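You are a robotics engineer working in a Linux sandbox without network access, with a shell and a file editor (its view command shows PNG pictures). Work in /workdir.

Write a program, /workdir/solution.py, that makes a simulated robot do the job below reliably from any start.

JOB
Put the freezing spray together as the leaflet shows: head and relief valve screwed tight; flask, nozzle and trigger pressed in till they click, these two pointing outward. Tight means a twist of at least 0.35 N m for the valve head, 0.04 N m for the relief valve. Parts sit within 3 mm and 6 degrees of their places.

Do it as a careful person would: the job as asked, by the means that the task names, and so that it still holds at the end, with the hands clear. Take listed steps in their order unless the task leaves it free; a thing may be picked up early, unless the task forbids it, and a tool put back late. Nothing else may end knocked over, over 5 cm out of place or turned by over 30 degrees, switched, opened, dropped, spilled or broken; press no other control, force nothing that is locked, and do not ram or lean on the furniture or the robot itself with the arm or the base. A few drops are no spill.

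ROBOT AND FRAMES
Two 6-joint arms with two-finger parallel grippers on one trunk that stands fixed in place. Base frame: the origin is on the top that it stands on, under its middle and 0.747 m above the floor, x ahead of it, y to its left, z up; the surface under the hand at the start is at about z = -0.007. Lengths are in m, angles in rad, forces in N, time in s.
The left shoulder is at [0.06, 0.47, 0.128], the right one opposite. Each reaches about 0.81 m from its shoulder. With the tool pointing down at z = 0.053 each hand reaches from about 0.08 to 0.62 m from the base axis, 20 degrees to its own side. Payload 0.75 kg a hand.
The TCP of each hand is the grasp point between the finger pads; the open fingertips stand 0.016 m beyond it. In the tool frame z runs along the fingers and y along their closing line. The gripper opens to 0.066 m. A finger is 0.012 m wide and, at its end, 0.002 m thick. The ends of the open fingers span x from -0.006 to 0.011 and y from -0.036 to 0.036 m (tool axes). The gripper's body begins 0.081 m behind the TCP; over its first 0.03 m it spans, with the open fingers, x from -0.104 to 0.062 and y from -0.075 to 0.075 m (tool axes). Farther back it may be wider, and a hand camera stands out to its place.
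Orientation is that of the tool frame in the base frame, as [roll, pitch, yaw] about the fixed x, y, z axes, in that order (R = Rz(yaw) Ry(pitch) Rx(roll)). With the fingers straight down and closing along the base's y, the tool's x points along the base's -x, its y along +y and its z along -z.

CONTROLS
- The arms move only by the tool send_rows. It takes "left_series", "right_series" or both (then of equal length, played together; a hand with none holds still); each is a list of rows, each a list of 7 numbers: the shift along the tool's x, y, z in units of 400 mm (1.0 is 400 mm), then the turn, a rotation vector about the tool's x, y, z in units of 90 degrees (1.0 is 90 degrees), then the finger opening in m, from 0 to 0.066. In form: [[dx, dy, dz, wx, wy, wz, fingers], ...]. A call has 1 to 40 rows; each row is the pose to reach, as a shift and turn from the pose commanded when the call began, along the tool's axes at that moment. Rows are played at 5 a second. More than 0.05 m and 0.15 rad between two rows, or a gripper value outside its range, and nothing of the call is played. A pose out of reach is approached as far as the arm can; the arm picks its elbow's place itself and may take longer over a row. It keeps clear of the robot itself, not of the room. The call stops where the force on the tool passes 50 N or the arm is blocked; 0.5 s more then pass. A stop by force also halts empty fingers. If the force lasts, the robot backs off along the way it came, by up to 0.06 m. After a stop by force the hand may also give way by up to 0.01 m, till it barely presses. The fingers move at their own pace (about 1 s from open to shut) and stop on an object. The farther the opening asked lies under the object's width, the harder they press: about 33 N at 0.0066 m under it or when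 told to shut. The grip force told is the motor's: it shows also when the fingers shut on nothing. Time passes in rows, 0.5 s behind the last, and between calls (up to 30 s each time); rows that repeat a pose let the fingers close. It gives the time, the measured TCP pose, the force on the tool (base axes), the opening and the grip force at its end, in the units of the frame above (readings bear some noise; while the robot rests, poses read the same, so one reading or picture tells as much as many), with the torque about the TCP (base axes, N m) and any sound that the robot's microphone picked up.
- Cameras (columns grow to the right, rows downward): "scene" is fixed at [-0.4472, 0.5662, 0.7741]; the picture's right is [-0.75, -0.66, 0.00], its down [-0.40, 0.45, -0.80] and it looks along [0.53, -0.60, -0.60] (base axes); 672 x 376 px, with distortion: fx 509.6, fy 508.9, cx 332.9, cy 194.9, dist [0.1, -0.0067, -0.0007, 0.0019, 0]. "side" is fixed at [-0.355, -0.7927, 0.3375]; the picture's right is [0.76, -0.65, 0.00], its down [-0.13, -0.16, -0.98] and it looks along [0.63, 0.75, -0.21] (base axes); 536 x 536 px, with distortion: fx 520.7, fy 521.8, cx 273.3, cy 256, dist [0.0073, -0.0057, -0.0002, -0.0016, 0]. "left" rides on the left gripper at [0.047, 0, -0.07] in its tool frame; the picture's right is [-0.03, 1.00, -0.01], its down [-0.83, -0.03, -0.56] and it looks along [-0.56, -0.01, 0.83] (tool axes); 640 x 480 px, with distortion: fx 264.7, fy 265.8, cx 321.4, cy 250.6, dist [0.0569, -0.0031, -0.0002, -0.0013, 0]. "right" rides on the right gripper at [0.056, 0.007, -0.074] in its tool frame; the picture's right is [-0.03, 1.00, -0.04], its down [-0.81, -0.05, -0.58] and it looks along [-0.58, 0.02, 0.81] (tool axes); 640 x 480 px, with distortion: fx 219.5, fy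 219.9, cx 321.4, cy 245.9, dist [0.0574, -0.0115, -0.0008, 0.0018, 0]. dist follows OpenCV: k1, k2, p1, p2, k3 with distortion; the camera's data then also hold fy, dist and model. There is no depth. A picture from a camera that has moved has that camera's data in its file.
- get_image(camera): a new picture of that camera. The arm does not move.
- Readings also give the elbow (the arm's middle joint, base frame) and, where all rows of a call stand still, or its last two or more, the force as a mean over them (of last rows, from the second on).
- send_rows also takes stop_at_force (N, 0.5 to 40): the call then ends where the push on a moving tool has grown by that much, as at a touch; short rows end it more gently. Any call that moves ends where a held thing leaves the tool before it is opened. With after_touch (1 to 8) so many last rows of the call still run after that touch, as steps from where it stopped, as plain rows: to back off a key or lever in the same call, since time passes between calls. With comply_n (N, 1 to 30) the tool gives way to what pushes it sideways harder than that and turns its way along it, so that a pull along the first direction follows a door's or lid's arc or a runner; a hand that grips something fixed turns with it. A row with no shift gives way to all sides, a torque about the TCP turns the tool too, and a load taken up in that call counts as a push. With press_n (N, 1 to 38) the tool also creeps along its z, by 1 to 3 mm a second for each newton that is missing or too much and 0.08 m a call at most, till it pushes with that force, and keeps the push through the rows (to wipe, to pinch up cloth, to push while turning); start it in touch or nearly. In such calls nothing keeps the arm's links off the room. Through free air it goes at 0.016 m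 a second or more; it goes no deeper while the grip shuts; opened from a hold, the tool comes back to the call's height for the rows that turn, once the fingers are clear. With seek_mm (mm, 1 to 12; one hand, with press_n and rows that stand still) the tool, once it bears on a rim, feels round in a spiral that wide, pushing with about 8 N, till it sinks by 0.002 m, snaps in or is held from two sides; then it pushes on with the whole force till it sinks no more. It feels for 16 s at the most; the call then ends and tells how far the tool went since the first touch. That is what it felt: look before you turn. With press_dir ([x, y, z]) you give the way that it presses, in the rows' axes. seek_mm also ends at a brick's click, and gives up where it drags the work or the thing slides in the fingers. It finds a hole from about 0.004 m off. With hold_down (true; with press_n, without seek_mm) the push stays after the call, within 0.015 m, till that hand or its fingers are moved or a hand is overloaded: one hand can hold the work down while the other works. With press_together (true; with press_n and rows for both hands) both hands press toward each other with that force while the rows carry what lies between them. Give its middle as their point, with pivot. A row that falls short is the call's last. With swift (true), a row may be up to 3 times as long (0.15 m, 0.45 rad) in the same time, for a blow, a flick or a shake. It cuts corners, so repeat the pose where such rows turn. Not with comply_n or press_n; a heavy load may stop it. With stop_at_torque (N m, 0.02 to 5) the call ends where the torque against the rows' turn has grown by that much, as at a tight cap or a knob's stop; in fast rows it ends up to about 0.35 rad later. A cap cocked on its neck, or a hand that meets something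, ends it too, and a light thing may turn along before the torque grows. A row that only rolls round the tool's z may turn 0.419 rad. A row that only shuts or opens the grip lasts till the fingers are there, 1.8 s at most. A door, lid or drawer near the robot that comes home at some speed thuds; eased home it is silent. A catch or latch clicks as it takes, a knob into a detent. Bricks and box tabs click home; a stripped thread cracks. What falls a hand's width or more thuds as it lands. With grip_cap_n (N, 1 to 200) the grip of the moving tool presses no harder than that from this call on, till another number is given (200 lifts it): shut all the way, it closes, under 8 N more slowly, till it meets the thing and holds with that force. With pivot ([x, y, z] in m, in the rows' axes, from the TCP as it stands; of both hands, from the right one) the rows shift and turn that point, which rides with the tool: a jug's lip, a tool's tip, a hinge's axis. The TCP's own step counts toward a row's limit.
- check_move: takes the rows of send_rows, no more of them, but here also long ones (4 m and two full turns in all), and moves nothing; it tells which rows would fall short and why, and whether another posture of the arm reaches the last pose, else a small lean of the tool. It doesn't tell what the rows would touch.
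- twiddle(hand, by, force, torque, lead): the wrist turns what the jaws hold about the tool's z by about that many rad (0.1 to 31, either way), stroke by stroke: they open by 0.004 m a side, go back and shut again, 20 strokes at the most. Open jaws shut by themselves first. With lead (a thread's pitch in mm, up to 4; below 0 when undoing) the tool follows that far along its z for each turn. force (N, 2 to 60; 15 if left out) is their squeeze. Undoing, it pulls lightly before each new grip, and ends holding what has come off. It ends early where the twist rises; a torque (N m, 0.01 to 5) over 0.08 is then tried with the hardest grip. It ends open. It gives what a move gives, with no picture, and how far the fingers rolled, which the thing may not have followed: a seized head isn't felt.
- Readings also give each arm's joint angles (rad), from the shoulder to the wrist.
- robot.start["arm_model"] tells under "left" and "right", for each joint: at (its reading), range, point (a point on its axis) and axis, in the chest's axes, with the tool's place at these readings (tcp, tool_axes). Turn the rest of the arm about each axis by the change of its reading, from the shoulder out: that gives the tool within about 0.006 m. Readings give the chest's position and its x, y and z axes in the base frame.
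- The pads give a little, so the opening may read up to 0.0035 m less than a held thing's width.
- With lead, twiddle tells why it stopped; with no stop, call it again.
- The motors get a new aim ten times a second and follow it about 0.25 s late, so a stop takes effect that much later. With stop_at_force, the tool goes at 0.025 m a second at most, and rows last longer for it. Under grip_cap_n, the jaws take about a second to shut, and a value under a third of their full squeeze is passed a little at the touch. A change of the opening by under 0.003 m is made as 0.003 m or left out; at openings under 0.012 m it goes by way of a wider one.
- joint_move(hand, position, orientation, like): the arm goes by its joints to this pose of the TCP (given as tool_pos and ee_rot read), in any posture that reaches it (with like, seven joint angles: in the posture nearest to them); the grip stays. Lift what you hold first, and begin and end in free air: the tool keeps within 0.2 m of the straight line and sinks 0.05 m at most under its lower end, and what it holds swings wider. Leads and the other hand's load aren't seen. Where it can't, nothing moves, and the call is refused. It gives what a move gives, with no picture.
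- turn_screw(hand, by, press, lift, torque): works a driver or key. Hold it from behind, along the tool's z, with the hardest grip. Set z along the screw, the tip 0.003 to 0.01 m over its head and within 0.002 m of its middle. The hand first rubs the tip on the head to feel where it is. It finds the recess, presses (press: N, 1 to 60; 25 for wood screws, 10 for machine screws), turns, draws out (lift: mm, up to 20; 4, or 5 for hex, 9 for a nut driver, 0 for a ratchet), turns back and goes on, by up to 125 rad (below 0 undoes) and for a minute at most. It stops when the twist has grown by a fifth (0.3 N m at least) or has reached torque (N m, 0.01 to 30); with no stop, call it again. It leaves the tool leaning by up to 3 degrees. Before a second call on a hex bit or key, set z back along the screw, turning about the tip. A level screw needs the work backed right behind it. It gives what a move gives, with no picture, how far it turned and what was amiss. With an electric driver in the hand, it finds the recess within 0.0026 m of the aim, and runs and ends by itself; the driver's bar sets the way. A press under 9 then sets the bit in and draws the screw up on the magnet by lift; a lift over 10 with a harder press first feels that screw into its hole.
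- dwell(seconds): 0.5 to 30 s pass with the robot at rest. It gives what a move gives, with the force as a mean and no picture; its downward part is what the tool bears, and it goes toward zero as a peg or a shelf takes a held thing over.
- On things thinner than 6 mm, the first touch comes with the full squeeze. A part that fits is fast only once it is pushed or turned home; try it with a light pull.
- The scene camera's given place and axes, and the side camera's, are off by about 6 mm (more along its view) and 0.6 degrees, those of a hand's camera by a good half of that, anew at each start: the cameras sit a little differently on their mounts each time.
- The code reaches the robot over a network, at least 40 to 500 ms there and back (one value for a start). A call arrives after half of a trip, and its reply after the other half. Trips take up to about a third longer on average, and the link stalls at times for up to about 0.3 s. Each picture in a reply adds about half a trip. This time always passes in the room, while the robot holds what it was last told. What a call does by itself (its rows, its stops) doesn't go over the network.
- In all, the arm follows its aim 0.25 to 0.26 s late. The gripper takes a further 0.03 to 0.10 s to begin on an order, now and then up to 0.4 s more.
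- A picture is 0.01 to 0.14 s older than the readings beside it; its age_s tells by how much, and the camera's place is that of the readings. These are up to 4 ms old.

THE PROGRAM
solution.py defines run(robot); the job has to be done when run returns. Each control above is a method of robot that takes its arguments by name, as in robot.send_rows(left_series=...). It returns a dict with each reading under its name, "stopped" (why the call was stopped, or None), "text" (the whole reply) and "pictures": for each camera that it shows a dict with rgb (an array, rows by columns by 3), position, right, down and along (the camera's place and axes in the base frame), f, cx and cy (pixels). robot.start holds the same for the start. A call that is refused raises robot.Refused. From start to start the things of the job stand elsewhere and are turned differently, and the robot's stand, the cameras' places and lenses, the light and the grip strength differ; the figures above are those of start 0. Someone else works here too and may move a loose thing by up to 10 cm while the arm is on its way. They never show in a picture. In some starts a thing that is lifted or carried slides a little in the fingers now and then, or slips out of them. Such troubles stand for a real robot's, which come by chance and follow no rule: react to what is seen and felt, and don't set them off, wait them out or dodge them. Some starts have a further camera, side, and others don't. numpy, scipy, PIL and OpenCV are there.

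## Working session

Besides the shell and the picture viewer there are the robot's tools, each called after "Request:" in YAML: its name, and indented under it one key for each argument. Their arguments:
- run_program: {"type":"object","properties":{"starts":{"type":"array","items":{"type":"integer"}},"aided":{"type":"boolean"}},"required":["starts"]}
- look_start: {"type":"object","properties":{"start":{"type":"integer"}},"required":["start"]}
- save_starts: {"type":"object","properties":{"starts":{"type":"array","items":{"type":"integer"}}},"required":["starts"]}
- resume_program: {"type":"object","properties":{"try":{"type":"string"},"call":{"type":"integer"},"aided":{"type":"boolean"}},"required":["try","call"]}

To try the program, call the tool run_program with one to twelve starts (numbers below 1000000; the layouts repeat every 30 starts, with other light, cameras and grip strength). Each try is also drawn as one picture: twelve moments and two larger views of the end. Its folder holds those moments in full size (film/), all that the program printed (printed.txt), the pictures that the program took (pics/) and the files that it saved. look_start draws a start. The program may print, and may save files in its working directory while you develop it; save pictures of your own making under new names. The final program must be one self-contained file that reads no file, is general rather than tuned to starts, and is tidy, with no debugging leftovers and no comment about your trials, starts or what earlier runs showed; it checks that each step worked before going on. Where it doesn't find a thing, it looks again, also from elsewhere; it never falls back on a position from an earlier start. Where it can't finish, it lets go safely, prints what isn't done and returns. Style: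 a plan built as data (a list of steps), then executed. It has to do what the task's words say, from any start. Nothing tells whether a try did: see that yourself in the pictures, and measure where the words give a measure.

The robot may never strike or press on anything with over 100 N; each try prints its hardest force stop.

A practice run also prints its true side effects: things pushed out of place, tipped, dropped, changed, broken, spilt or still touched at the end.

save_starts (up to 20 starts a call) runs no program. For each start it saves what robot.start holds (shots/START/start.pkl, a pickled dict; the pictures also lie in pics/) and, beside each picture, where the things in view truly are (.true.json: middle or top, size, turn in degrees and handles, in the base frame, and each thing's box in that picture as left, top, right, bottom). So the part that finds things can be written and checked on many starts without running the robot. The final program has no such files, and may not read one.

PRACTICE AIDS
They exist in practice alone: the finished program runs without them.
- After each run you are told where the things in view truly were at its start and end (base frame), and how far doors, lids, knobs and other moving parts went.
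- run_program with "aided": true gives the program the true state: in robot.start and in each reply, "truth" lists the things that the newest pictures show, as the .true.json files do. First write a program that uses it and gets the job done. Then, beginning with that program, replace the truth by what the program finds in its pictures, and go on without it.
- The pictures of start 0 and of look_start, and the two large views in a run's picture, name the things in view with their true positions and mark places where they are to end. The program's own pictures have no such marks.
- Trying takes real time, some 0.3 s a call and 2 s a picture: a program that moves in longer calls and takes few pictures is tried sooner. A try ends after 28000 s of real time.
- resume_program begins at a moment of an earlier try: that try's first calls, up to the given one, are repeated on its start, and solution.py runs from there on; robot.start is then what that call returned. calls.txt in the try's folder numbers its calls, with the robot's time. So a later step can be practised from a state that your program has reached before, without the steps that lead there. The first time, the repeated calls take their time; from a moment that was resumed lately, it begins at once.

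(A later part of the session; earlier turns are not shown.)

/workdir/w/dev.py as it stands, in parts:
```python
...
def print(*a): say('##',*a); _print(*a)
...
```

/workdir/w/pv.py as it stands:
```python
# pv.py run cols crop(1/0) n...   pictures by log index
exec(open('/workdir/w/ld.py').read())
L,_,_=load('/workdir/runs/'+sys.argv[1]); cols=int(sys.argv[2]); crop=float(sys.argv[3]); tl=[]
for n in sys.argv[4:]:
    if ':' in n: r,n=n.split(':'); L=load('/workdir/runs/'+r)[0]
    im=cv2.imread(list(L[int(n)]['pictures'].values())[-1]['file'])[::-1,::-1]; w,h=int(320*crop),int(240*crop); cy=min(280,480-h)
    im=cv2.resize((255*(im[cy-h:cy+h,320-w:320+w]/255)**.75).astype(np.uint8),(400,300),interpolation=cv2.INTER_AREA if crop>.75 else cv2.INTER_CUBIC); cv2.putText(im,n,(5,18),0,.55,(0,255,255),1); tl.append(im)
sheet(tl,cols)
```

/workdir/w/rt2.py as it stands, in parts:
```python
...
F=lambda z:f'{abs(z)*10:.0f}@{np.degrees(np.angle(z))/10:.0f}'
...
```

```bash
cd /workdir && n=$(grep -n "== 15" runs/096_start323/log.txt | head -1 | cut -d: -f1); sed -n "$n,\$p" runs/096_start323/log.txt | grep -v "fit .* \(foot\|sleeve\|valve\|stand\)" | cut -c1-190 | awk 'NR>22' | grep -v "{right: 2}" | head -230
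```

```text
  703 t1033.0  {right: 16} [138.1  17.6 195.8] F [0.6, -2.7, -2.2] T [0.0, 0.1, 0.07] op12.1 g31.2
    fit 704r trigger sup0.86 seen0.90 len342 m1.5 [ 0.  -0.1  0.6 -0.3  0.8  0.2]
    fit 704r trigger sup0.85 seen0.90 len343 m1.5 [ 0.2 -0.1  0.9 -0.6  0.9  0.2]
    fit 704r trigger sup0.90 seen0.90 len344 m0.9 [ 1.  -0.1  2.4 -0.7  1.8  0.2]
    fit 704r trigger sup0.90 seen0.90 len344 m0.9 [ 1.  -0.1  2.4 -0.7  1.8  0.2]
    fit 704r head sup0.89 seen0.42 len199 m1.5 [ 0.5  0.3  0.1 -0.1  0.2 -0.1]
  705 t1035.4  {right: 4} [137.4  23.9 181.8] F [2.1, 13.0, 24.2] T [-0.61, 0.3, 0.08] op12.1 g30.9
    fit 718r trigger sup0.17 seen0.91 len346 m1.2 [-0.   0.2 -0.  -0.1  0.  -0.1]
    fit 718r trigger sup0.48 seen0.91 len337 m4.1 [ 0.8  0.9 -0.8 -0.5  0.8  1.4]
    fit 718r trigger sup0.89 seen0.91 len314 m3.1 [-3.6 -0.7 -1.5 -4.1 13.3  6.1]
    fit 718r trigger sup0.89 seen0.91 len314 m3.1 [-3.6 -0.7 -1.5 -4.1 13.3  6.1]
    fit 718r head sup0.78 seen0.41 len215 m1.7 [ 0.1  0.5 -0.1 -0.2  0.1 -0. ]
  719 t1050.9  {right: 5} [136.5  23.8 182.4] F [-1.0, 21.0, 19.9] T [-0.35, 0.22, -0.06] op12.1 g31.7
sink left 24.7 False
    fit 739r trigger sup0.61 seen0.91 len309 m1.8 [ 0.2  0.  -0.3 -0.2  0.   0.4]
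    fit 739r trigger sup0.80 seen0.91 len302 m3.8 [-0.8 -0.2  0.8 -0.7  5.   1. ]
    fit 739r trigger sup0.80 seen0.91 len302 m3.8 [-0.8 -0.2  0.8 -0.7  5.   1. ]
    fit 739r head sup0.79 seen0.36 len194 m1.1 [ 0.4  0.1  0.7 -0.   0.1  1.3]
  740 t1073.6  {right: 3} [141.3  23.6 177.9] F [1.0, 19.0, 6.3] T [-0.41, 0.11, -0.13] op12.1 g31.3
sink left 8.3 False
    fit 764r trigger sup0.76 seen0.91 len302 m1.0 [-0.1 -0.   0.1  0.1  0.1  0.2]
    fit 764r head sup0.83 seen0.31 len179 m1.1 [ 0.   0.2 -0.4  0.  -0.2  1.8]
sink left 9.4 False
    fit 776r trigger sup0.69 seen0.91 len302 m0.7 [-0.1  0.   0.1  0.   0.1  0.1]
    fit 776r head sup0.82 seen0.35 len193 m1.1 [-0.4  0.1 -0.1  0.  -0.2  1.9]
  777 t1112.8  {right: 3} [138.   25.4 163.4] F [-2.6, 20.7, 1.5] T [-0.41, -0.14, -0.23] op12.1 g31.0
sink left 9.3 False
    fit 793r trigger sup0.74 seen0.91 len301 m1.1 [-0.   0.  -0.3  0.   0.   0.3]
    fit 793r head sup0.81 seen0.22 len153 m0.7 [ 0.5  0.5  0.6 -0.  -0.1  0.3]
sink left 7.4 False
    fit 804r trigger sup0.73 seen0.91 len302 m0.9 [-0.1 -0.   0.1  0.   0.1  0.3]
    fit 804r head sup0.80 seen0.36 len193 m1.1 [-0.6 -0.9 -0.1  0.1 -0.3  0.5]
sink left 7.1 False
    fit 820r trigger sup0.74 seen0.91 len302 m0.9 [-0.  -0.1 -0.1  0.   0.1  0.3]
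    fit 820r head sup0.84 seen0.31 len178 m1.0 [ 0.1  1.  -0.1 -0.2 -0.2 -0.3]
true trigger[0.8 0.6 7. ]y2t2
## Setback (press the trigger on, pointing outward): the trigger caught on its way in
== None recover call 820 real 3624 k 0.931
  821 t1159.6  {left: 3} [113.4  17.8  62.2] F [0.3, -1.0, 9.7] T [-0.15, -0.06, 0.06] op47.5 g29.2
  822 t1161.3  {right: 5} [136.7  25.3 191.5] F [1.2, -2.5, -10.3] T [0.42, -0.08, 0.12] op12.1 g31.3
  823 t1163.1  {right: 6} [136.1  25.7 191.2] F [0.5, -7.2, -6.5] T [0.4, 0.09, 0.15] op12.1 g31.1
== 15 mount trigger call 823 real 3665 k 0.931
  824 t1164.4  {right: 3} [134.4  26.3 197.3] F [0.9, -19.5, -9.3] T [0.34, -0.1, 0.1] op12.1 g30.6
  825 t1169.7  {right: 23} [ 236.5 -184.9   87.7] F [1.2, 3.8, 7.5] T [-0.39, 0.11, 0.01] op12.1 g31.1
    fit 826r trigger sup0.81 seen0.91 len300 m1.6 [-0.2  0.1 -0.2  0.3  0.   0.3]
    fit 826r trigger sup0.81 seen0.90 len299 m1.1 [-0.2  0.2 -0.3  0.4  0.   0.4]
    fit 826r trigger sup0.81 seen0.90 len299 m1.1 [-0.2  0.2 -0.3  0.4  0.   0.4]
  827 t1171.7  {right: 3} [ 236.4 -186.5   79.4] F [0.5, 4.6, 6.7] T [-0.36, 0.25, -0.07] op12.1 g31.3
    fit 828r trigger sup0.82 seen0.90 len299 m0.6 [-0.1  0.  -0.  -0.   0.1  0.2]
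sink left -1.2 False
  843 t1188.4  {right: 4} [ 237.1 -187.5   63.4] F [0.9, -0.4, -3.4] T [0.4, -0.11, 0.07] op27.9 g0.1
  844 t1190.4  {right: 7} [ 236.2 -187.7   94.3] F [-0.7, -1.5, -9.3] T [0.38, -0.24, 0.07] op27.9 g0.2
    fit 845r trigger sup0.92 seen0.94 len210 m1.1 [ 0.5  0.6  1.   1.2 -1.3  0.9]
rested trigger [-0.7  0.5  0.8] <trigger [0.232, -0.206, 0.034] y89.0 t0 z[0.001, 0.068]>
  846 t1192.7  {right: 6} [ 234.8 -192.1  139. ] F [7.6, 15.6, 2.9] T [-0.44, 0.11, -0.01] op66.0 g0.1
  847 t1193.6 joint_mover {} [ 234.8 -192.2  139. ] F [-1.5, -2.8, -4.1] T [0.35, -0.16, 0.0] op66.0 g0.1
    fit 848r nozzle sup0.86 seen1.00 len354 m0.5 [-0.3 -0.3  0.1 -0.1  0.1 -0.1]
    fit 848r trigger sup0.99 seen0.94 len192 m1.2 [ 0.3  0.2  0.  -0.1  0.7 -0.3]
  849 t1195.8  {right: 4} [ 236.6 -190.9  101. ] F [0.6, 0.6, 5.7] T [-0.14, 0.12, 0.01] op27.9 g0.1
    fit 850r trigger sup0.96 seen0.96 len268 m1.1 [-0.  -0.4  0.4 -0.1  0.2 -0.3]
  851 t1197.3  {right: 3} [ 236.4 -191.4   93.2] F [0.9, 2.7, 7.4] T [-0.35, 0.22, -0.03] op27.9 g0.0
  852 t1199.0  {right: 5} [ 235.5 -191.6   70.7] F [1.8, 2.4, 7.5] T [-0.33, 0.31, 0.01] op27.9 g0.0
    fit 853r trigger sup0.95 seen0.94 len334 m1.0 [-0.1 -0.  -0.  -0.1  0.3  0.1]
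  855 t1201.8  {right: 4} [ 236.1 -192.8   66.4] F [-1.3, -1.6, 0.5] T [0.23, -0.02, -0.03] op12.1 g30.9
    fit 856r trigger sup0.95 seen0.85 len332 m1.6 [ 0.2 -0.6  0.1 -0.   0.2 -2.2]
    fit 856r trigger sup0.96 seen0.85 len329 m1.6 [ 0.2 -0.6  0.1 -0.   0.2 -2.3]
    fit 856r trigger sup0.96 seen0.85 len329 m1.6 [ 0.2 -0.6  0.1 -0.   0.2 -2.3]
  857 t1204.2  {right: 6} [ 236.  -193.8   89.2] F [0.3, -0.9, -10.2] T [0.43, -0.17, -0.02] op12.1 g31.2
    fit 858r trigger sup0.98 seen0.89 len349 m1.2 [ 0.1 -0.   0.3  0.9 -0.1 -0.1]
in hand trigger swing -1 [ 0.   0.3 -0.6] [ 0.3 -0.2] op -0.7
  859 t1209.6  {right: 22} [180.8 -22.3 179.6] F [-4.7, -22.3, -7.9] T [0.39, -0.25, -0.02] op12.1 g31.1
    fit 860r trigger sup0.88 seen0.89 len350 m1.3 [-0.   0.1  0.5 -0.3  0.9 -0. ]
    fit 860r head sup0.95 seen0.43 len247 m1.8 [ 0.6  0.1  2.  -0.1 -0.3  0.4]
  861 t1214.6  {right: 17} [139.1  18.7 196.1] F [0.6, 0.6, -1.8] T [0.07, -0.16, 0.06] op12.1 g31.0
    fit 862r trigger sup0.81 seen0.89 len352 m1.3 [-0.   0.1  0.5 -0.2  0.7 -0.1]
    fit 862r trigger sup0.87 seen0.90 len354 m1.3 [ 0.2  0.1  0.9 -0.5  0.8 -0.2]
    fit 862r trigger sup0.87 seen0.90 len354 m1.3 [ 0.2  0.1  0.9 -0.5  0.8 -0.2]
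    fit 862r head sup0.89 seen0.43 len204 m2.4 [ 0.   0.8 -0.7 -0.3  0.  -0.2]
  863 t1217.0  {right: 4} [140.   26.1 178.9] F [3.1, 16.5, 22.8] T [-0.53, 0.19, 0.05] op12.1 g30.9
    fit 871r trigger sup0.82 seen0.90 len354 m1.1 [ 0.2  0.1  0.4 -0.1  0.2 -0.2]
    fit 871r head sup0.75 seen0.38 len204 m1.1 [-0.1  0.2 -0.5 -0.1  0.1 -0.2]
sink left 1.9 False
  886 t1241.4  {right: 3} [141.3  26.4 155.7] F [3.5, 24.8, 16.9] T [-0.35, -0.03, 0.01] op12.1 g31.6
  887 t1242.7  {right: 3} [141.4  26.2 155.7] F [3.3, 24.7, 18.4] T [-0.41, -0.02, 0.0] op12.1 g30.9
  888 t1243.9  {right: 3} [141.5  26.2 155.7] F [2.9, 16.5, 19.0] T [-0.25, -0.04, 0.03] op12.1 g31.1
  889 t1245.2  {right: 3} [141.5  26.2 155.6] F [1.4, 11.4, 20.0] T [0.06, -0.06, 0.07] op12.1 g31.1
  890 t1246.4  {right: 3} [141.5  25.8 155.5] F [4.1, 22.0, 27.3] T [-0.29, -0.03, 0.02] op12.1 g31.0
  891 t1247.7  {right: 3} [141.5  25.8 155.4] F [1.9, 11.2, 23.4] T [0.3, -0.09, 0.09] op12.1 g31.2
  892 t1248.9  {right: 3} [141.8  25.6 154.5] F [1.2, 11.1, 29.8] T [-0.37, -0.03, -0.01] op12.1 g31.1 heard: snap
  893 t1250.2  {right: 3} [141.9  25.6 154.7] F [-1.1, -5.4, 3.4] T [-0.5, 0.09, 0.07] op12.1 g31.1
  894 t1251.6  {right: 4} [141.8  24.9 154.6] F [-3.5, -11.9, -8.9] T [0.37, -0.16, 0.0] op28.2 g0.0
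  895 t1253.5  {right: 6} [140.8  24.8 191.5] F [-5.0, -24.2, -10.4] T [0.39, -0.16, 0.05] op28.2 g0.2
  896 t1258.6  {right: 22} [116.8 -65.2 190.6] F [3.3, 20.3, 6.1] T [-0.36, -0.04, 0.0] op28.2 g0.0
  897 t1260.0  {right: 4} [116.3 -65.  190.4] F [1.3, 8.0, 0.9] T [0.0, -0.07, 0.03] op66.0 g0.0
    fit 898r head sup0.84 seen0.73 len321 m1.3 [-0.3 -0.3  0.7  0.3 -0.3  0.3]
    fit 898r trigger sup0.90 seen0.91 len244 m1.2 [-0.1  0.6 -0.8  0.4  0.3  0.4]
yaw -0.9 trigger[-0.2  0.2  1. ]y-3t0
seen trigger[ 0.1 -0.  -0.2]t1 / trigger[-0.2  0.2  1. ]y-3t0 
true trigger[-0.2  0.2  1. ]y-3t0
== 16 mount nozzle call 898 real 4030 k 0.931
  899 t1265.7  {right: 18} [ 187.6 -236.   132.1] F [6.9, 13.0, 3.5] T [-0.45, 0.1, 0.1] op66.0 g0.1
  900 t1266.6 joint_mover {} [ 187.9 -235.8  132. ] F [1.2, 1.6, 0.6] T [-0.01, 0.09, -0.02] op66.0 g0.1
    fit 901r nozzle sup0.91 seen0.99 len337 m1.0 [-0.2 -0.2 -0.8 -0.  -0.  -0.1]
  902 t1268.7  {right: 5} [ 188.2 -236.2   91.3] F [0.3, 2.9, 8.5] T [-0.33, 0.25, -0.06] op19.8 g0.1
    fit 903r nozzle sup0.92 seen0.98 len446 m1.1 [ 0.  -0.2 -0.7  0.1 -0.1 -0.1]
  904 t1270.2  {right: 3} [ 188.  -236.8   83.2] F [1.6, 2.2, 7.9] T [-0.37, 0.27, -0.02] op19.8 g0.1
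  905 t1271.9  {right: 5} [ 187.1 -237.5   60. ] F [1.5, 2.5, 8.5] T [-0.35, 0.22, -0.09] op19.8 g0.1
    fit 906r nozzle sup0.87 seen0.97 len585 m1.0 [-0.  -0.1 -0.5 -0.2 -0.1  0. ]
  910 t1276.8  {right: 4} [ 187.8 -237.2   56.8] F [0.2, 1.8, 0.2] T [0.34, -0.02, -0.06] op4.2 g30.9
    fit 911r nozzle sup0.89 seen0.75 len521 m1.2 [-0.4 -0.2 -0.8  0.5  0.4 -1.1]
    fit 911r nozzle sup0.90 seen0.75 len521 m1.3 [-0.5 -0.1 -1.   0.6  0.7 -1.1]
    fit 911r nozzle sup0.90 seen0.75 len521 m1.3 [-0.5 -0.1 -1.   0.6  0.7 -1.1]
  912 t1279.1  {right: 6} [ 187.5 -238.1   80.4] F [-2.8, 0.6, -12.0] T [0.33, -0.26, 0.02] op4.2 g31.4
    fit 913r nozzle sup0.88 seen0.79 len536 m0.5 [-0.  -0.  -0.2  0.1 -0.  -0.1]
in hand nozzle swing -100 [ 0.8 -0.1  0.5] [-0.7 -0.7] op -0.8
  914 t1280.9  {right: 4} [ 187.3 -239.    95.3] F [-1.4, -0.9, -11.8] T [0.34, -0.26, -0.01] op4.2 g31.4
  915 t1283.6  {right: 10} [120.1 -44.9 197.3] F [-1.9, -14.0, -4.5] T [-0.11, -0.02, -0.03] op4.2 g30.7
    fit 916r nozzle sup0.88 seen0.78 len533 m0.4 [-0.   0.   0.   0.1  0.1  0. ]
    fit 916r head sup0.87 seen0.63 len330 m1.4 [-0.   0.3  0.8  0.  -0.   0.3]
  917 t1287.5  {right: 11} [115.1   1.8 221.1] F [-1.3, -22.8, -13.0] T [0.44, 0.02, 0.07] op4.2 g30.9
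    fit 918r nozzle sup0.90 seen0.78 len533 m0.4 [ 0.1  0.   0.1  0.  -0.1  0.1]
    fit 918r head sup0.70 seen0.52 len237 m0.3 [ 0.1  0.  -0.2 -0.  -0.   0.1]
  919 t1290.0  {right: 4} [116.5  18.9 193.1] F [-1.9, -18.0, -6.0] T [-0.43, 0.1, 0.03] op4.2 g31.0
    fit 920r nozzle sup0.88 seen0.78 len536 m0.9 [-0.2 -0.2  0.  -0.2  0.4 -0.1]
    fit 920r head sup0.86 seen0.47 len239 m0.7 [ 0.1  0.2 -0.4 -0.1  0.   0.1]
    fit 920r trigger sup0.82 seen0.35 len83 m0.5 [ 0.   0.   0.1  0.   0.  -0.5]
sink left 5.7 False
  934 t1306.1  {right: 3} [117.2  19.2 180.9] F [1.6, 8.0, 7.3] T [-0.45, 0.13, 0.02] op4.2 g31.0
  935 t1307.4  {right: 3} [117.2  19.3 180.9] F [-0.1, -8.7, 0.4] T [0.06, -0.12, -0.01] op4.2 g31.4
  936 t1308.6  {right: 3} [117.4  19.2 180.8] F [-2.0, -22.6, -2.5] T [0.41, 0.06, 0.05] op4.2 g31.1
  937 t1309.9  {right: 3} [117.3  19.4 180.2] F [-0.1, -0.3, 10.7] T [-0.26, -0.03, 0.0] op4.2 g30.5
  938 t1311.1  {right: 3} [117.7  19.4 179.6] F [-0.7, -7.1, 11.1] T [0.21, 0.1, 0.01] op4.2 g31.2
  939 t1312.4  {right: 3} [117.7  19.4 179.2] F [-1.0, 1.1, 15.9] T [0.21, -0.09, 0.03] op4.4 g30.3
  940 t1313.6  {right: 3} [117.6  19.5 176.9] F [-1.0, -14.2, 11.5] T [0.4, -0.04, 0.01] op4.4 g30.7
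  941 t1314.9  {right: 3} [117.5  19.5 176.8] F [-1.2, -12.1, 16.6] T [0.37, -0.04, 0.01] op4.4 g31.2
  942 t1316.1  {right: 3} [117.3  19.7 176.2] F [-0.5, -8.6, 20.6] T [0.21, 0.0, 0.01] op4.4 g31.0
  943 t1317.4  {right: 3} [117.4  19.7 176.1] F [1.0, 8.2, -3.2] T [-0.02, 0.06, 0.0] op4.4 g30.6
  944 t1318.8  {right: 4} [117.5  19.7 176.1] F [1.0, -0.3, -1.9] T [-0.27, 0.14, 0.01] op20.2 g0.0
  945 t1320.3  {right: 4} [117.2  14.4 197.7] F [-0.6, -3.3, -9.7] T [0.39, -0.06, 0.02] op20.2 g0.0
  946 t1322.2  {right: 6} [116.5  15.8 197.9] F [2.0, 20.1, 7.5] T [-0.45, 0.14, 0.08] op20.2 g0.0
    fit 947r head sup0.84 seen0.46 len231 m1.4 [ 0.3  0.4 -1.3 -0.2 -0.  -0.2]
    fit 947r trigger sup0.82 seen0.74 len146 m0.5 [-0.1  0.1  0.2 -0.  -0.  -0.2]
    fit 947r nozzle sup0.89 seen1.00 len509 m1.3 [ 0.6  0.1  3.4 -0.4 -0.1  0.5]
yaw 1.1 nozzle[ 0.1 -0.2  4.4]y1t1
  948 t1325.0  {right: 4} [116.2  17.  198.4] F [0.1, 2.9, -2.6] T [0.32, -0.12, 0.03] op6.6 g0.1
sink left 5.0 False
    fit 961r head sup0.84 seen0.42 len223 m1.3 [ 0.3  0.3 -0.3 -0.1  0.1 -0. ]
    fit 961r trigger sup0.86 seen0.57 len143 m0.8 [-0.2  0.2  0.1  0.1 -0.1  0.2]
    fit 961r nozzle sup0.92 seen0.86 len585 m0.9 [-0.4  0.2 -0.3  0.   0.4  0.1]
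yaw 1.0 nozzle[ 0.1 -0.2  4.4]y1t1
  962 t1340.0  {right: 3} [116.2  19.7 175.3] F [1.1, 4.3, 3.6] T [0.28, -0.1, -0.01] op6.6 g0.5
  963 t1341.3  {right: 3} [116.1  19.1 175.2] F [1.8, 23.2, 17.4] T [-0.49, 0.02, -0.01] op6.6 g0.5
  964 t1342.5  {right: 3} [116.1  19.1 175.2] F [1.5, 18.0, 17.6] T [-0.46, 0.1, 0.0] op6.6 g0.1
  965 t1343.8  {right: 3} [116.1  19.2 175.1] F [1.7, 18.0, 21.6] T [-0.47, 0.0, 0.0] op6.6 g0.3
  966 t1345.0  {right: 3} [116.1  19.2 175.2] F [0.2, 4.3, 15.6] T [-0.07, 0.11, 0.02] op6.6 g0.6
  967 t1346.3  {right: 3} [116.1  19.1 175.1] F [1.5, 13.7, 23.7] T [-0.25, 0.01, -0.02] op6.6 g0.1
  968 t1347.5  {right: 3} [116.1  19.1 175.1] F [0.4, 2.1, 19.9] T [0.19, 0.02, 0.03] op6.6 g0.0
  969 t1348.8  {right: 3} [116.1  19.1 174.8] F [1.4, 11.3, 26.6] T [-0.2, 0.04, 0.02] op6.6 g0.3
  970 t1350.0  {right: 3} [116.1  19.1 174.8] F [-1.8, -16.0, 18.7] T [0.4, 0.0, -0.01] op6.6 g0.6
  971 t1351.3  {right: 3} [116.1  19.  174.8] F [0.6, 14.2, 2.3] T [-0.18, -0.1, -0.06] op6.6 g0.4
  972 t1352.7  {right: 4} [116.1  19.5 183.9] F [-1.8, -24.9, -9.4] T [0.4, 0.02, 0.03] op6.6 g0.1
  973 t1354.2  {right: 4} [115.6  16.2 197.3] F [0.0, -3.1, -10.3] T [0.41, -0.1, 0.03] op6.6 g0.1
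  974 t1357.7  {right: 14} [118.8 -66.2 200.5] F [1.1, 22.0, 6.8] T [-0.35, 0.17, -0.06] op6.6 g0.1
  975 t1359.2  {right: 4} [118.8 -65.6 200.5] F [0.8, 11.9, 6.0] T [-0.39, -0.03, -0.03] op66.0 g0.1
    fit 976r head sup0.78 seen0.56 len244 m0.8 [-0.1 -0.1  0.   0.2 -0.2 -0. ]
    fit 976r trigger sup0.92 seen0.90 len226 m0.7 [ 0.1  0.  -0.3 -0.   0.  -0.1]
    fit 976r nozzle sup0.86 seen0.88 len304 m2.3 [-0.5 -0.1  0.9  0.3 -0.6  0.3]
yaw 1.2 nozzle[ 0.1 -0.2  2.4]y1t2
seen nozzle[-0.1 -0.4  3.6]t0 / nozzle[ 0.1 -0.2  2.4]y1t2 
true nozzle[ 0.1 -0.2  2.4]y1t2
## Setback (press the nozzle on, pointing outward): the nozzle has not gone home
== None recover call 976 real 4343 k 0.931
  977 t1361.6  {left: 3} [113.3  17.7  62.2] F [-0.1, -0.5, 9.5] T [-0.16, -0.08, -0.04] op47.3 g28.5
  978 t1363.1  {right: 4, grip_cap_n: 200} [118.8 -65.6 200.5] F [1.3, 11.9, 5.5] T [-0.45, -0.01, 0.0] op66.0 g0.0
  979 t1365.0  {right: 6} [119.  -65.4 209.8] F [-1.1, -11.4, -9.6] T [0.42, -0.12, -0.03] op66.0 g0.0
== 16 mount nozzle call 979 real 4361 k 0.931
  980 t1366.7  {left: 4} [113.1  18.4  56.9] F [-0.9, -3.2, 5.6] T [-0.31, -0.04, 0.06] op66.0 g0.0
  981 t1367.9  {left: 3} [112.8  21.4  59.2] F [2.3, -9.4, -13.0] T [0.44, 0.07, 0.04] op66.0 g0.1
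  982 t1369.0  {left: 2} [112.8  20.8  60. ] F [2.5, -3.0, -14.5] T [-0.34, -0.06, -0.08] op66.0 g0.0
  983 t1370.0  {left: 2} [110.4  24.8  60.7] F [0.2, -10.2, -13.3] T [0.41, 0.04, 0.07] op66.0 g0.0
  984 t1371.3  {left: 3} [110.6  40.5  61.1] F [0.9, -11.2, -14.2] T [0.44, 0.09, -0.02] op66.0 g0.0
  985 t1372.7  {left: 4} [107.1  66.6  63.7] F [3.6, -8.9, -15.0] T [0.45, 0.06, -0.1] op66.0 g0.2
  986 t1373.8  {left: 2} [107.2  66.6  64. ] F [0.5, 4.4, -4.2] T [-0.08, -0.07, -0.07] op66.0 g0.0
  987 t1374.9  {left: 2} [105.1  66.5  63.8] F [-3.0, 6.1, -3.7] T [-0.19, -0.04, 0.05] op66.0 g0.0
  988 t1376.3  {left: 4} [102.5  99.4  67.5] F [2.8, -8.3, -17.0] T [0.4, 0.08, -0.1] op66.0 g0.0
  989 t1378.4  {left: 7} [ 99.9 133.3 203. ] F [1.0, -3.8, -15.8] T [-0.34, 0.04, 0.07] op66.0 g0.0
  990 t1381.8 joint_movel {} [181.1 376.4 215.8] F [1.0, -2.6, -9.2] T [-0.25, -0.28, 0.03] op66.0 g0.1
  991 t1385.3  {right: 14} [ 179.3 -388.1  216.1] F [8.4, 7.5, 6.1] T [0.21, -0.39, -0.02] op66.0 g0.0
  992 t1390.4  {left: 22} [112.3  20.3 255. ] F [-0.9, 23.2, -13.1] T [-0.37, -0.02, -0.05] op66.0 g0.1
  993 t1391.3 joint_movel {} [112.1  20.8 255.7] F [-0.3, 2.8, -3.5] T [-0.08, 0.06, 0.0] op66.0 g0.0
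    fit 994l nozzle sup0.86 seen0.91 len394 m3.7 [ 3.5 -0.3  0.4  0.  -0.1  3.2]
  995 t1393.7  {left: 5} [117.4  17.6 211.4] F [2.2, -23.6, 7.3] T [0.43, -0.05, -0.01] op19.8 g0.0
    fit 996l nozzle sup0.87 seen0.90 len489 m2.0 [ 0.2 -0.2  0.7 -0.2 -0.1  0.6]
yaw 4.5 nozzle[ 1.2 -0.1  3.4]y2t2
  997 t1395.3  {left: 3} [117.4  17.5 204.4] F [3.3, -21.6, 6.5] T [0.2, 0.06, -0.07] op19.8 g0.1
  998 t1396.3  {left: 2} [116.7  17.7 204.5] F [1.0, -18.9, 2.9] T [-0.1, -0.13, 0.03] op19.8 g0.1
  999 t1397.4  {left: 2} [116.6  19.  204.5] F [0.0, -3.3, -6.8] T [-0.4, 0.04, -0.1] op19.8 g0.1
  1000 t1399.1  {left: 5} [116.8  18.4 180.9] F [4.5, -25.3, 5.6] T [0.36, 0.13, -0.04] op19.8 g0.1
    fit 1001l nozzle sup0.84 seen0.88 len605 m3.0 [ 0.8 -0.3  0.4 -0.1  0.   0.8]
yaw 4.8 nozzle[ 0.2 -0.1  3.4]y1t2
  1002 t1400.6  {left: 2} [117.1  18.2 181. ] F [-2.3, 10.7, -1.3] T [-0.19, -0.13, -0.05] op19.8 g0.1
  1003 t1401.6  {left: 2} [117.1  18.2 180.8] F [-3.1, 19.7, -6.8] T [-0.33, -0.11, -0.05] op19.8 g0.0
  1004 t1402.7  {left: 2} [117.1  18.2 180.7] F [-1.7, 13.5, -3.6] T [0.0, -0.07, -0.04] op19.8 g0.0
  1005 t1403.7  {left: 2} [117.1  18.2 180.7] F [-2.7, 13.5, -3.6] T [0.04, -0.06, -0.03] op19.8 g0.1
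  1006 t1404.8  {left: 2} [117.8  18.3 178.3] F [-1.9, 12.8, -2.6] T [-0.11, -0.06, -0.02] op19.8 g0.1
  1007 t1405.8  {left: 2} [117.1  18.3 179.2] F [0.4, 0.2, -7.1] T [-0.34, -0.14, -0.02] op19.8 g0.2
  1008 t1407.3  {left: 4} [117.   18.5 179.9] F [0.8, 10.2, -0.9] T [-0.39, -0.04, -0.02] op4.4 g31.5
    fit 1009l nozzle sup0.88 seen0.66 len499 m2.0 [ 0.2 -0.3  0.7 -1.5 -0.1  2. ]
    fit 1009l nozzle sup0.88 seen0.66 len502 m2.2 [ 0.  -0.4  1.  -1.7  0.1  2.3]
    fit 1009l nozzle sup0.88 seen0.66 len502 m2.2 [ 0.  -0.4  1.  -1.7  0.1  2.3]
  1010 t1409.7  {left: 6} [116.2  17.1 202.2] F [-0.7, 10.3, -5.3] T [-0.26, -0.03, 0.0] op4.4 g31.1
    fit 1011l nozzle sup0.88 seen0.65 len505 m2.2 [-0.  -0.1  0.5 -0.1  0.5  0.3]
    fit 1011l nozzle sup0.89 seen0.65 len508 m1.9 [-0.1 -0.2  1.4 -0.3  0.6  0.5]
    fit 1011l nozzle sup0.89 seen0.65 len508 m1.9 [-0.1 -0.2  1.4 -0.3  0.6  0.5]
in hand nozzle swing 114 [-0.5  0.  -1.9] [-1.8  2.3] op -0.6
  1012 t1411.4  {left: 3} [116.   17.7 214.4] F [-1.8, 22.4, -9.8] T [-0.38, -0.01, -0.03] op4.4 g31.1
  1013 t1414.3  {left: 11} [ 78.   67.9 195.8] F [1.3, -21.4, 6.1] T [0.38, -0.01, 0.08] op4.4 g30.8
    fit 1014l nozzle sup0.91 seen0.65 len504 m1.0 [ 0.3 -0.  -0.1  0.  -0.4 -0. ]
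    fit 1014l flask sup0.05 seen0.33 len207 m4.9 [-2.7 -7.1  0.6 -0.   0.  -0.1]
    fit 1014l head sup0.15 seen0.69 len429 m0.6 [ 0.  -0.7 -0.1  0.  -0.1  0. ]
    fit 1015l nozzle sup0.91 seen0.65 len504 m1.0 [ 0.3  0.  -0.1  0.1 -0.4 -0.1]
    fit 1015l flask sup0.28 seen0.66 len456 m4.4 [-24.7 -11.1  -0.3  -0.   -0.1  -0. ]
    fit 1015l head sup0.91 seen0.74 len521 m3.3 [0.2 0.5 0.7 0.  0.2 6.1]
    fit 1015l trigger sup0.83 seen0.64 len217 m1.5 [ 0.3  0.2 -0.1 -0.4 -0.1  0.1]
  1016 t1419.8  {left: 9} [ 93.    5.1 214.8] F [-1.5, 23.2, -10.9] T [-0.39, 0.1, -0.07] op4.4 g31.3
    fit 1017l nozzle sup0.88 seen0.65 len509 m0.6 [-0.1  0.   0.2  0.1  0.1  0. ]
    fit 1017l head sup0.89 seen0.64 len346 m0.6 [-0.2 -0.   0.1  0.  -0.1  0.1]
  1018 t1422.0  {left: 4} [ 95.4   3.8 189.4] F [0.5, -26.4, 7.4] T [0.36, 0.09, 0.05] op4.4 g30.8
    fit 1019l nozzle sup0.87 seen0.65 len508 m0.7 [-0.1 -0.   0.3 -0.   0.1  0. ]
    fit 1019l head sup0.91 seen0.52 len325 m0.6 [-0.  -0.1  0.   0.1  0.1  0.1]
```

```bash
cd /workdir && export OMP_NUM_THREADS=1 OPENBLAS_NUM_THREADS=1; sed -n 75,90p lib/a_geometry.py; for s in 319 328; do grep -B1 "^bulge\|^offset" runs/096_start$s/log.txt | grep -v "^--" | awk '/fit/{n=$2} /^bulge/{printf "%s %s %s%s @%s | ",n,$2,$3,$4,$6} /^offset/{print $0}'; done
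cat > w/pf.py <<'E'
# nominal force step and reading at each snap
import glob,sys,re
for p in sorted(sum([glob.glob(f'runs/{a}*/log.txt') for a in sys.argv[1:]],[])):
    o=[];step='';n=None
    for l in open(p):
        if l.startswith('== '): step=l.split()[3][:4]
        if l.startswith('sink left') or l.startswith('yaw') and n==0: n=0; F=[]; continue
        m=re.match(r'  \d+ t\S+  \{(left|right): (\d+)\} \[.*?\] F \[.*?, .*?, (.*?)\]',l)
        if m and n is not None:
            if m[2]!='3':
                if n>1 and step in('flas','trig','nozz'): o.append(f'{step} NO {8+4*(n-1)}/{max(F):.0f}')
                n=None; continue
            n+=1; F.append(float(m[3]))
            if 'snap' in l: o.append(f'{step} {8+4*n}/{max(F):.0f}'); n=None
    print(p[5:17],*o,sep=' | ')
E
python w/pf.py 092 093 095 096
```

```text
def norm(vectors):
    return np.sqrt(np.sum(np.square(vectors), axis=-1))


def unit(vectors):
    return vectors / np.maximum(norm(vectors), 1e-12)[..., None]


def dot(a, b):
    return np.sum(a * b, axis=-1)


def wrap(angle):
    return (angle + np.pi) % (2 * np.pi) - np.pi
405r 0.00 (2.9,-83, @0 | 407r 1.06 (2.9,-83, @-123 | 409r 1.72 (2.9,-83, @-78 | offset 2.59 (2.9, -83, 107.0) tint 42
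431r 0.00 (3.6,-123, @0 | 433r 2.19 (3.6,-123, @-135 | offset 2.19 (3.6, -123, 112.0) tint 42
458r 0.86 (3.1,-166, @132 | 460r 1.45 (3.1,-166, @-140 | 462r 0.29 (3.0,-179, @-98 | offset 1.82 (3.0, -179, 112.0) tint 42
520r 0.93 (2.9,166, @146 | 522r 0.98 (2.9,174, @-177 | offset 1.82 (2.9, 174, 112.0) tint 42
546r 2.05 (3.5,122, @124 | offset 2.05 (3.5, 122, 115.0) tint 42
575r 1.06 (3.2,91, @99 | 577r 0.00 (3.3,94, @0 | 579r 0.00 (3.3,94, @0 | 581r 0.37 (3.3,94, @65 | offset 1.39 (3.3, 94, 107.0) tint 42
648r 0.11 (5.5,43, @78 | 650r 0.00 (5.1,38, @0 | 652r 0.00 (4.9,39, @0 | 654r 2.04 (4.9,39, @34 | offset 2.12 (4.9, 39, 111.0) tint 42
684r 0.00 (3.2,20, @0 | 686r 0.00 (3.2,20, @0 | 688r 0.14 (3.2,20, @-19 | 690r 1.09 (3.2,20, @13 | offset 1.22 (3.2, 20, 105.0) tint 42
511l 0.00 (3.3,33, @0 | 513l 0.00 (3.3,33, @0 | 515l 2.05 (3.4,36, @46 | offset 2.05 (3.4, 36, 65.0) tint 30
549l 0.00 (2.4,24, @0 | 551l 0.00 (1.9,31, @0 | 553l 0.99 (1.7,41, @37 | 555l 0.64 (1.7,28, @0 | offset 1.55 (1.7, 28, 65.0) tint 30
581l 0.30 (4.3,-46, @-83 | 583l 0.00 (4.3,-46, @0 | 585l 0.18 (4.3,-46, @19 | 587l 2.98 (4.3,-46, @-29 | offset 3.28 (4.3, -46, 65.0) tint 30
675l 1.58 (3.5,-145, @-126 | 677l 0.68 (3.5,-145, @178 | offset 2.05 (3.5, -145, 65.0) tint 30
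706l 0.23 (2.1,-173, @-148 | 708l 0.68 (2.3,-156, @170 | 710l 0.00 (2.9,-161, @0 | 713l 0.00 (2.9,-161, @0 | offset 0.87 (2.9, -161, 65.0) tint 30
092_start212
092_start213 | flas 28/29 | trig 24/23 | nozz 44/34
092_start214 | flas 28/33 | trig 24/18 | nozz 44/34
092_start216 | flas 20/26 | trig 32/29 | nozz 20/20
092_start219 | flas 12/18 | trig 12/11 | nozz 40/29
092_start229 | nozz 40/25
092_start234 | flas 32/26
092_start238 | flas 20/22
092_start239 | flas 32/24
093_start212 | flas 12/11
093_start239 | flas 28/27 | trig 24/23 | nozz 40/32
093_start240 | flas 24/29 | nozz NO 32/30 | nozz 32/24
093_start241 | flas 20/15 | trig 32/26 | nozz 44/26
093_start245 | flas 36/31 | trig 44/37 | nozz 44/25
093_start247 | flas 32/30
093_start248 | flas 28/29 | nozz 32/25
093_start251 | flas 36/27 | trig 16/17 | nozz NO 12/9 | nozz NO 36/32
093_start256 | flas 12/5 | nozz 36/28
093_start260 | flas 32/35 | nozz 36/32
095_start252 | flas 24/30 | nozz 44/30
095_start280 | flas 28/32 | trig 24/29 | nozz 32/23
095_start283 | flas 16/10 | trig 12/16 | nozz NO 40/34
095_start284 | flas 28/26 | trig 20/25 | nozz NO 28/20 | nozz 40/25
095_start285 | flas 12/14 | trig 24/23 | nozz NO 24/17 | nozz NO 32/26 | nozz 40/29
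095_start287 | flas 12/19 | nozz 24/22
095_start288 | flas 12/19 | nozz 12/14
095_start291 | flas 40/36 | trig 28/30
095_start292 | flas 24/27 | trig 36/30 | nozz 32/27
095_start296 | flas 20/20 | trig 16/22
096_start302 | flas 32/28 | trig 24/29 | nozz 44/22
096_start307 | flas 36/34 | trig 28/20 | nozz 44/23
096_start311 | flas 28/30 | trig 16/17
096_start319 | flas 28/31 | trig 32/31 | nozz 28/11
096_start323 | flas 44/33 | trig 36/30 | nozz NO 44/21 | nozz NO 44/27 | nozz 36/31
096_start324 | trig 20/24
096_start325 | flas 20/17 | nozz 36/16
096_start326 | flas 20/26
096_start327 | flas 36/31 | trig 16/19 | nozz 40/35
096_start328 | trig 16/24
```

```bash
cd /workdir && export OMP_NUM_THREADS=1 OPENBLAS_NUM_THREADS=1; python w/pv.py 096_start319 4 0.3 409 433 546 575 581 654 688 690; cat w/rb.py
```

```text
# gather the ring views: picture, camera, head pose, truth
import glob,re,sys,pickle,os,numpy as np,cv2
G={'__name__':'builtins'}
for f in sorted(glob.glob('/workdir/lib/*.py')): exec(compile(open(f).read(),f,'exec'),G)
def views(p):
    t=open(p+'/log.txt').read(); L=pickle.load(open(p+'/log.pkl','rb')); FI=pickle.load(open(p+'/fits.pkl','rb'))
    F={c:sorted(glob.glob(f'{p}/pics/*_{c}.png'),key=lambda f:int(os.path.basename(f).split('_')[0])) for c in('left','right','scene','side')}; T={}; S=[]
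    for r in L:
        T.update({k['name']:k for k in r.get('truth',[])}); S.append(dict(T))
        for c,q in r.get('pictures',{}).items(): q['file']=F[c].pop(0) if F[c] else None
    out=[]; rnd=0; n=None
    for l in t.split('\n'):
        m=re.match(r'    fit (\d+)\w head',l)
        if m: n=int(m[1])
        if l.startswith('turn head 0'): rnd+=1
        m=re.match(r'bulge (\S+) \((\S+), (\S+),',l)
        if m:
            f=next(f for f in FI if f['n']==n and f['bodies'][0][0]=='head')
            out.append(dict(run=p[-3:],rnd=rnd,fit=f,pic=L[n]['pictures'][f['side']],bulge=float(m[1]),off=float(m[2]),dir=float(m[3]),truth=S[n]))
    return out
if __name__=='__main__':
    V=sum([views(p) for p in sorted(sum([glob.glob(f'/workdir/runs/{a}*') for a in sys.argv[1:]],[])) if 'bulge' in open(p+'/log.txt').read() and '238' not in p],[])
    pickle.dump(V,open('/workdir/w/ringviews.pkl','wb')); print(len(V))
```

View /workdir/w/a.png

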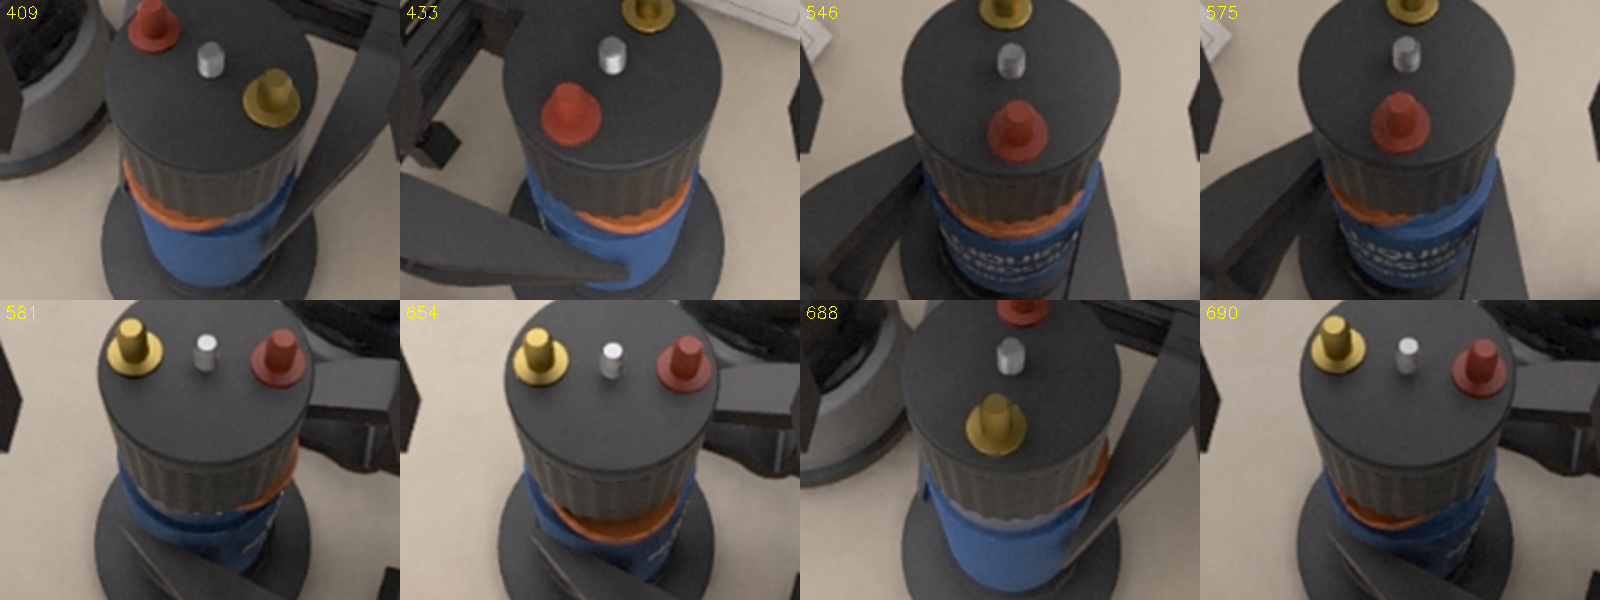

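```bash
cd /workdir && export OMP_NUM_THREADS=1 OPENBLAS_NUM_THREADS=1; time python w/rb.py 092 093 094 096; sed -n 1,75p lib/d_pictures.py; ls -t w/*.py | head -30; grep -l ringviews w/*.py
```

```text
515


# ---------------------------------------------------------------- pictures

ORANGE = np.array([0.85, -1, 0.15])  # weighs a colour's channels so that grey and blue give little


def ramp(value, low, high):
    return np.clip((value - low) / (high - low), 0, 1)


def remap(image, pixels):
    flat = pixels.reshape(len(pixels), -1, 2).astype(np.float32)
    found = cv2.remap(image, flat, None, cv2.INTER_LINEAR, borderMode=cv2.BORDER_REPLICATE)
    return found.reshape(pixels.shape[:-1] + image.shape[2:])


class Picture:
    """One camera picture with its lens and the pose that the robot states for it."""

    def __init__(self, data, cast=1.0):
        self.rgb = cv2.GaussianBlur(np.divide(data["rgb"], cast, dtype=np.float32), (0, 0), 0.7)
        self.full = 255 / np.float32(cast)
        self.size = np.array(self.rgb.shape[1::-1])
        axes = np.array([data["right"], data["down"], data["along"]]).T
        self.stated = frame(data["position"], Rotation.from_matrix(axes).as_matrix())
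        self.focal = np.array([data["f"], data.get("fy", data["f"])])
        self.centre = np.array([data["cx"], data["cy"]])
        self.dist = data.get("dist", np.zeros(5))

    def project(self, points):
        """Pixels of points given in the camera's frame."""
        k1, k2, p1, p2, k3 = self.dist
        x, y = np.moveaxis(points[..., :2] / np.maximum(points[..., 2:], 1e-4), -1, 0)
        r2 = np.minimum(x * x + y * y, 3.5)
        radial = 1 + r2 * (k1 + r2 * (k2 + r2 * k3))
        xy, xx, yy = (np.clip(v, -3.5, 3.5) for v in (x * y, x * x, y * y))
        bent = np.stack([x * radial + 2 * p1 * xy + p2 * (r2 + 2 * xx),
                         y * radial + 2 * p2 * xy + p1 * (r2 + 2 * yy)], -1)
        return bent * self.focal + self.centre

    def contains(self, pixels, margin=4):
        return np.all((pixels > margin) & (pixels < self.size - 1 - margin), axis=-1)

    def likeness(self, colour, rgb):
        """How well pixels fit a named colour, from 0 to 1. A full channel may stand for more."""
        r, g, b = np.moveaxis(np.log(rgb + 8), -1, 0)
        more_r, more_g, more_b = np.moveaxis(0.32 * ramp(rgb / self.full, 0.94, 0.98), -1, 0)
        light = ramp(rgb.max(-1), 35, 70)
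        return {
            "black": lambda: ramp(rgb.max(-1), 125, 85),
            "blue": lambda: ramp(b + more_b - r, 0.3, 0.55),
            "red": lambda: ramp(r + more_r - g, 0.3, 0.55),
            "orange": lambda: ramp(r + more_r - g, 0.18, 0.33) * ramp(r - b, 0.4, 0.65),
            "green": lambda: ramp(g + more_g / 2 - r, 0.15, 0.35),
            "brass": lambda: ramp(g - b, 0.15, 0.36) * ramp(r - g, 0.55, 0.38),
            "steel": lambda: light,
            "mirror": lambda: light,
            "white": lambda: light,
        }[colour]()

    @cached_property
    def edges(self):
        """How clear an edge each pixel lies on, for each of eight directions."""
        gx, gy = (cv2.transform(cv2.Sobel(self.rgb, -1, i, 1 - i, scale=1 / 8), np.eye(3) - 0.13)
                  for i in (1, 0))
        xx, xy, yy = (np.einsum("ijk,ijk->ij", u, v) for u, v in ((gx, gx), (gx, gy), (gy, gy)))
        angle = np.arange(8, dtype=np.float32)[:, None, None] * (np.pi / 4)
        slope = np.sqrt(abs((xx + yy) / 2 + (xx - yy) / 2 * np.cos(angle) + xy * np.sin(angle)))
        slope = np.maximum(slope - 1.5 * np.roll(slope, 4, 0), 0)
        return (255 * slope ** 2 / (slope ** 2 + 9)).astype(np.uint8)

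    @lru_cache(maxsize=8)
    def edge_maps(self, colour):
        """The edges beside this colour with their directions stacked, in ever halved sizes."""
w/pf.py
w/e1.py
w/t2.py
w/t3.py
w/t1.py
w/ty3.py
w/ty2.py
w/ty.py
w/dry2.py
w/x9.py
w/sv.py
w/x8.py
w/dev.py
w/rfit.py
w/rt2.py
w/nz.py
w/x6.py
w/rm.py
w/rref.py
w/rim.py
w/rs.py
w/tq.py
w/rb.py
w/rf.py
w/rt.py
w/hy.py
w/yaws.py
w/x7.py
w/replay.py
w/mkck.py
w/rb.py
w/rs.py
w/rv.py
w/x4.py
real	0m2.414s
user	0m2.305s
sys	0m0.056s
```

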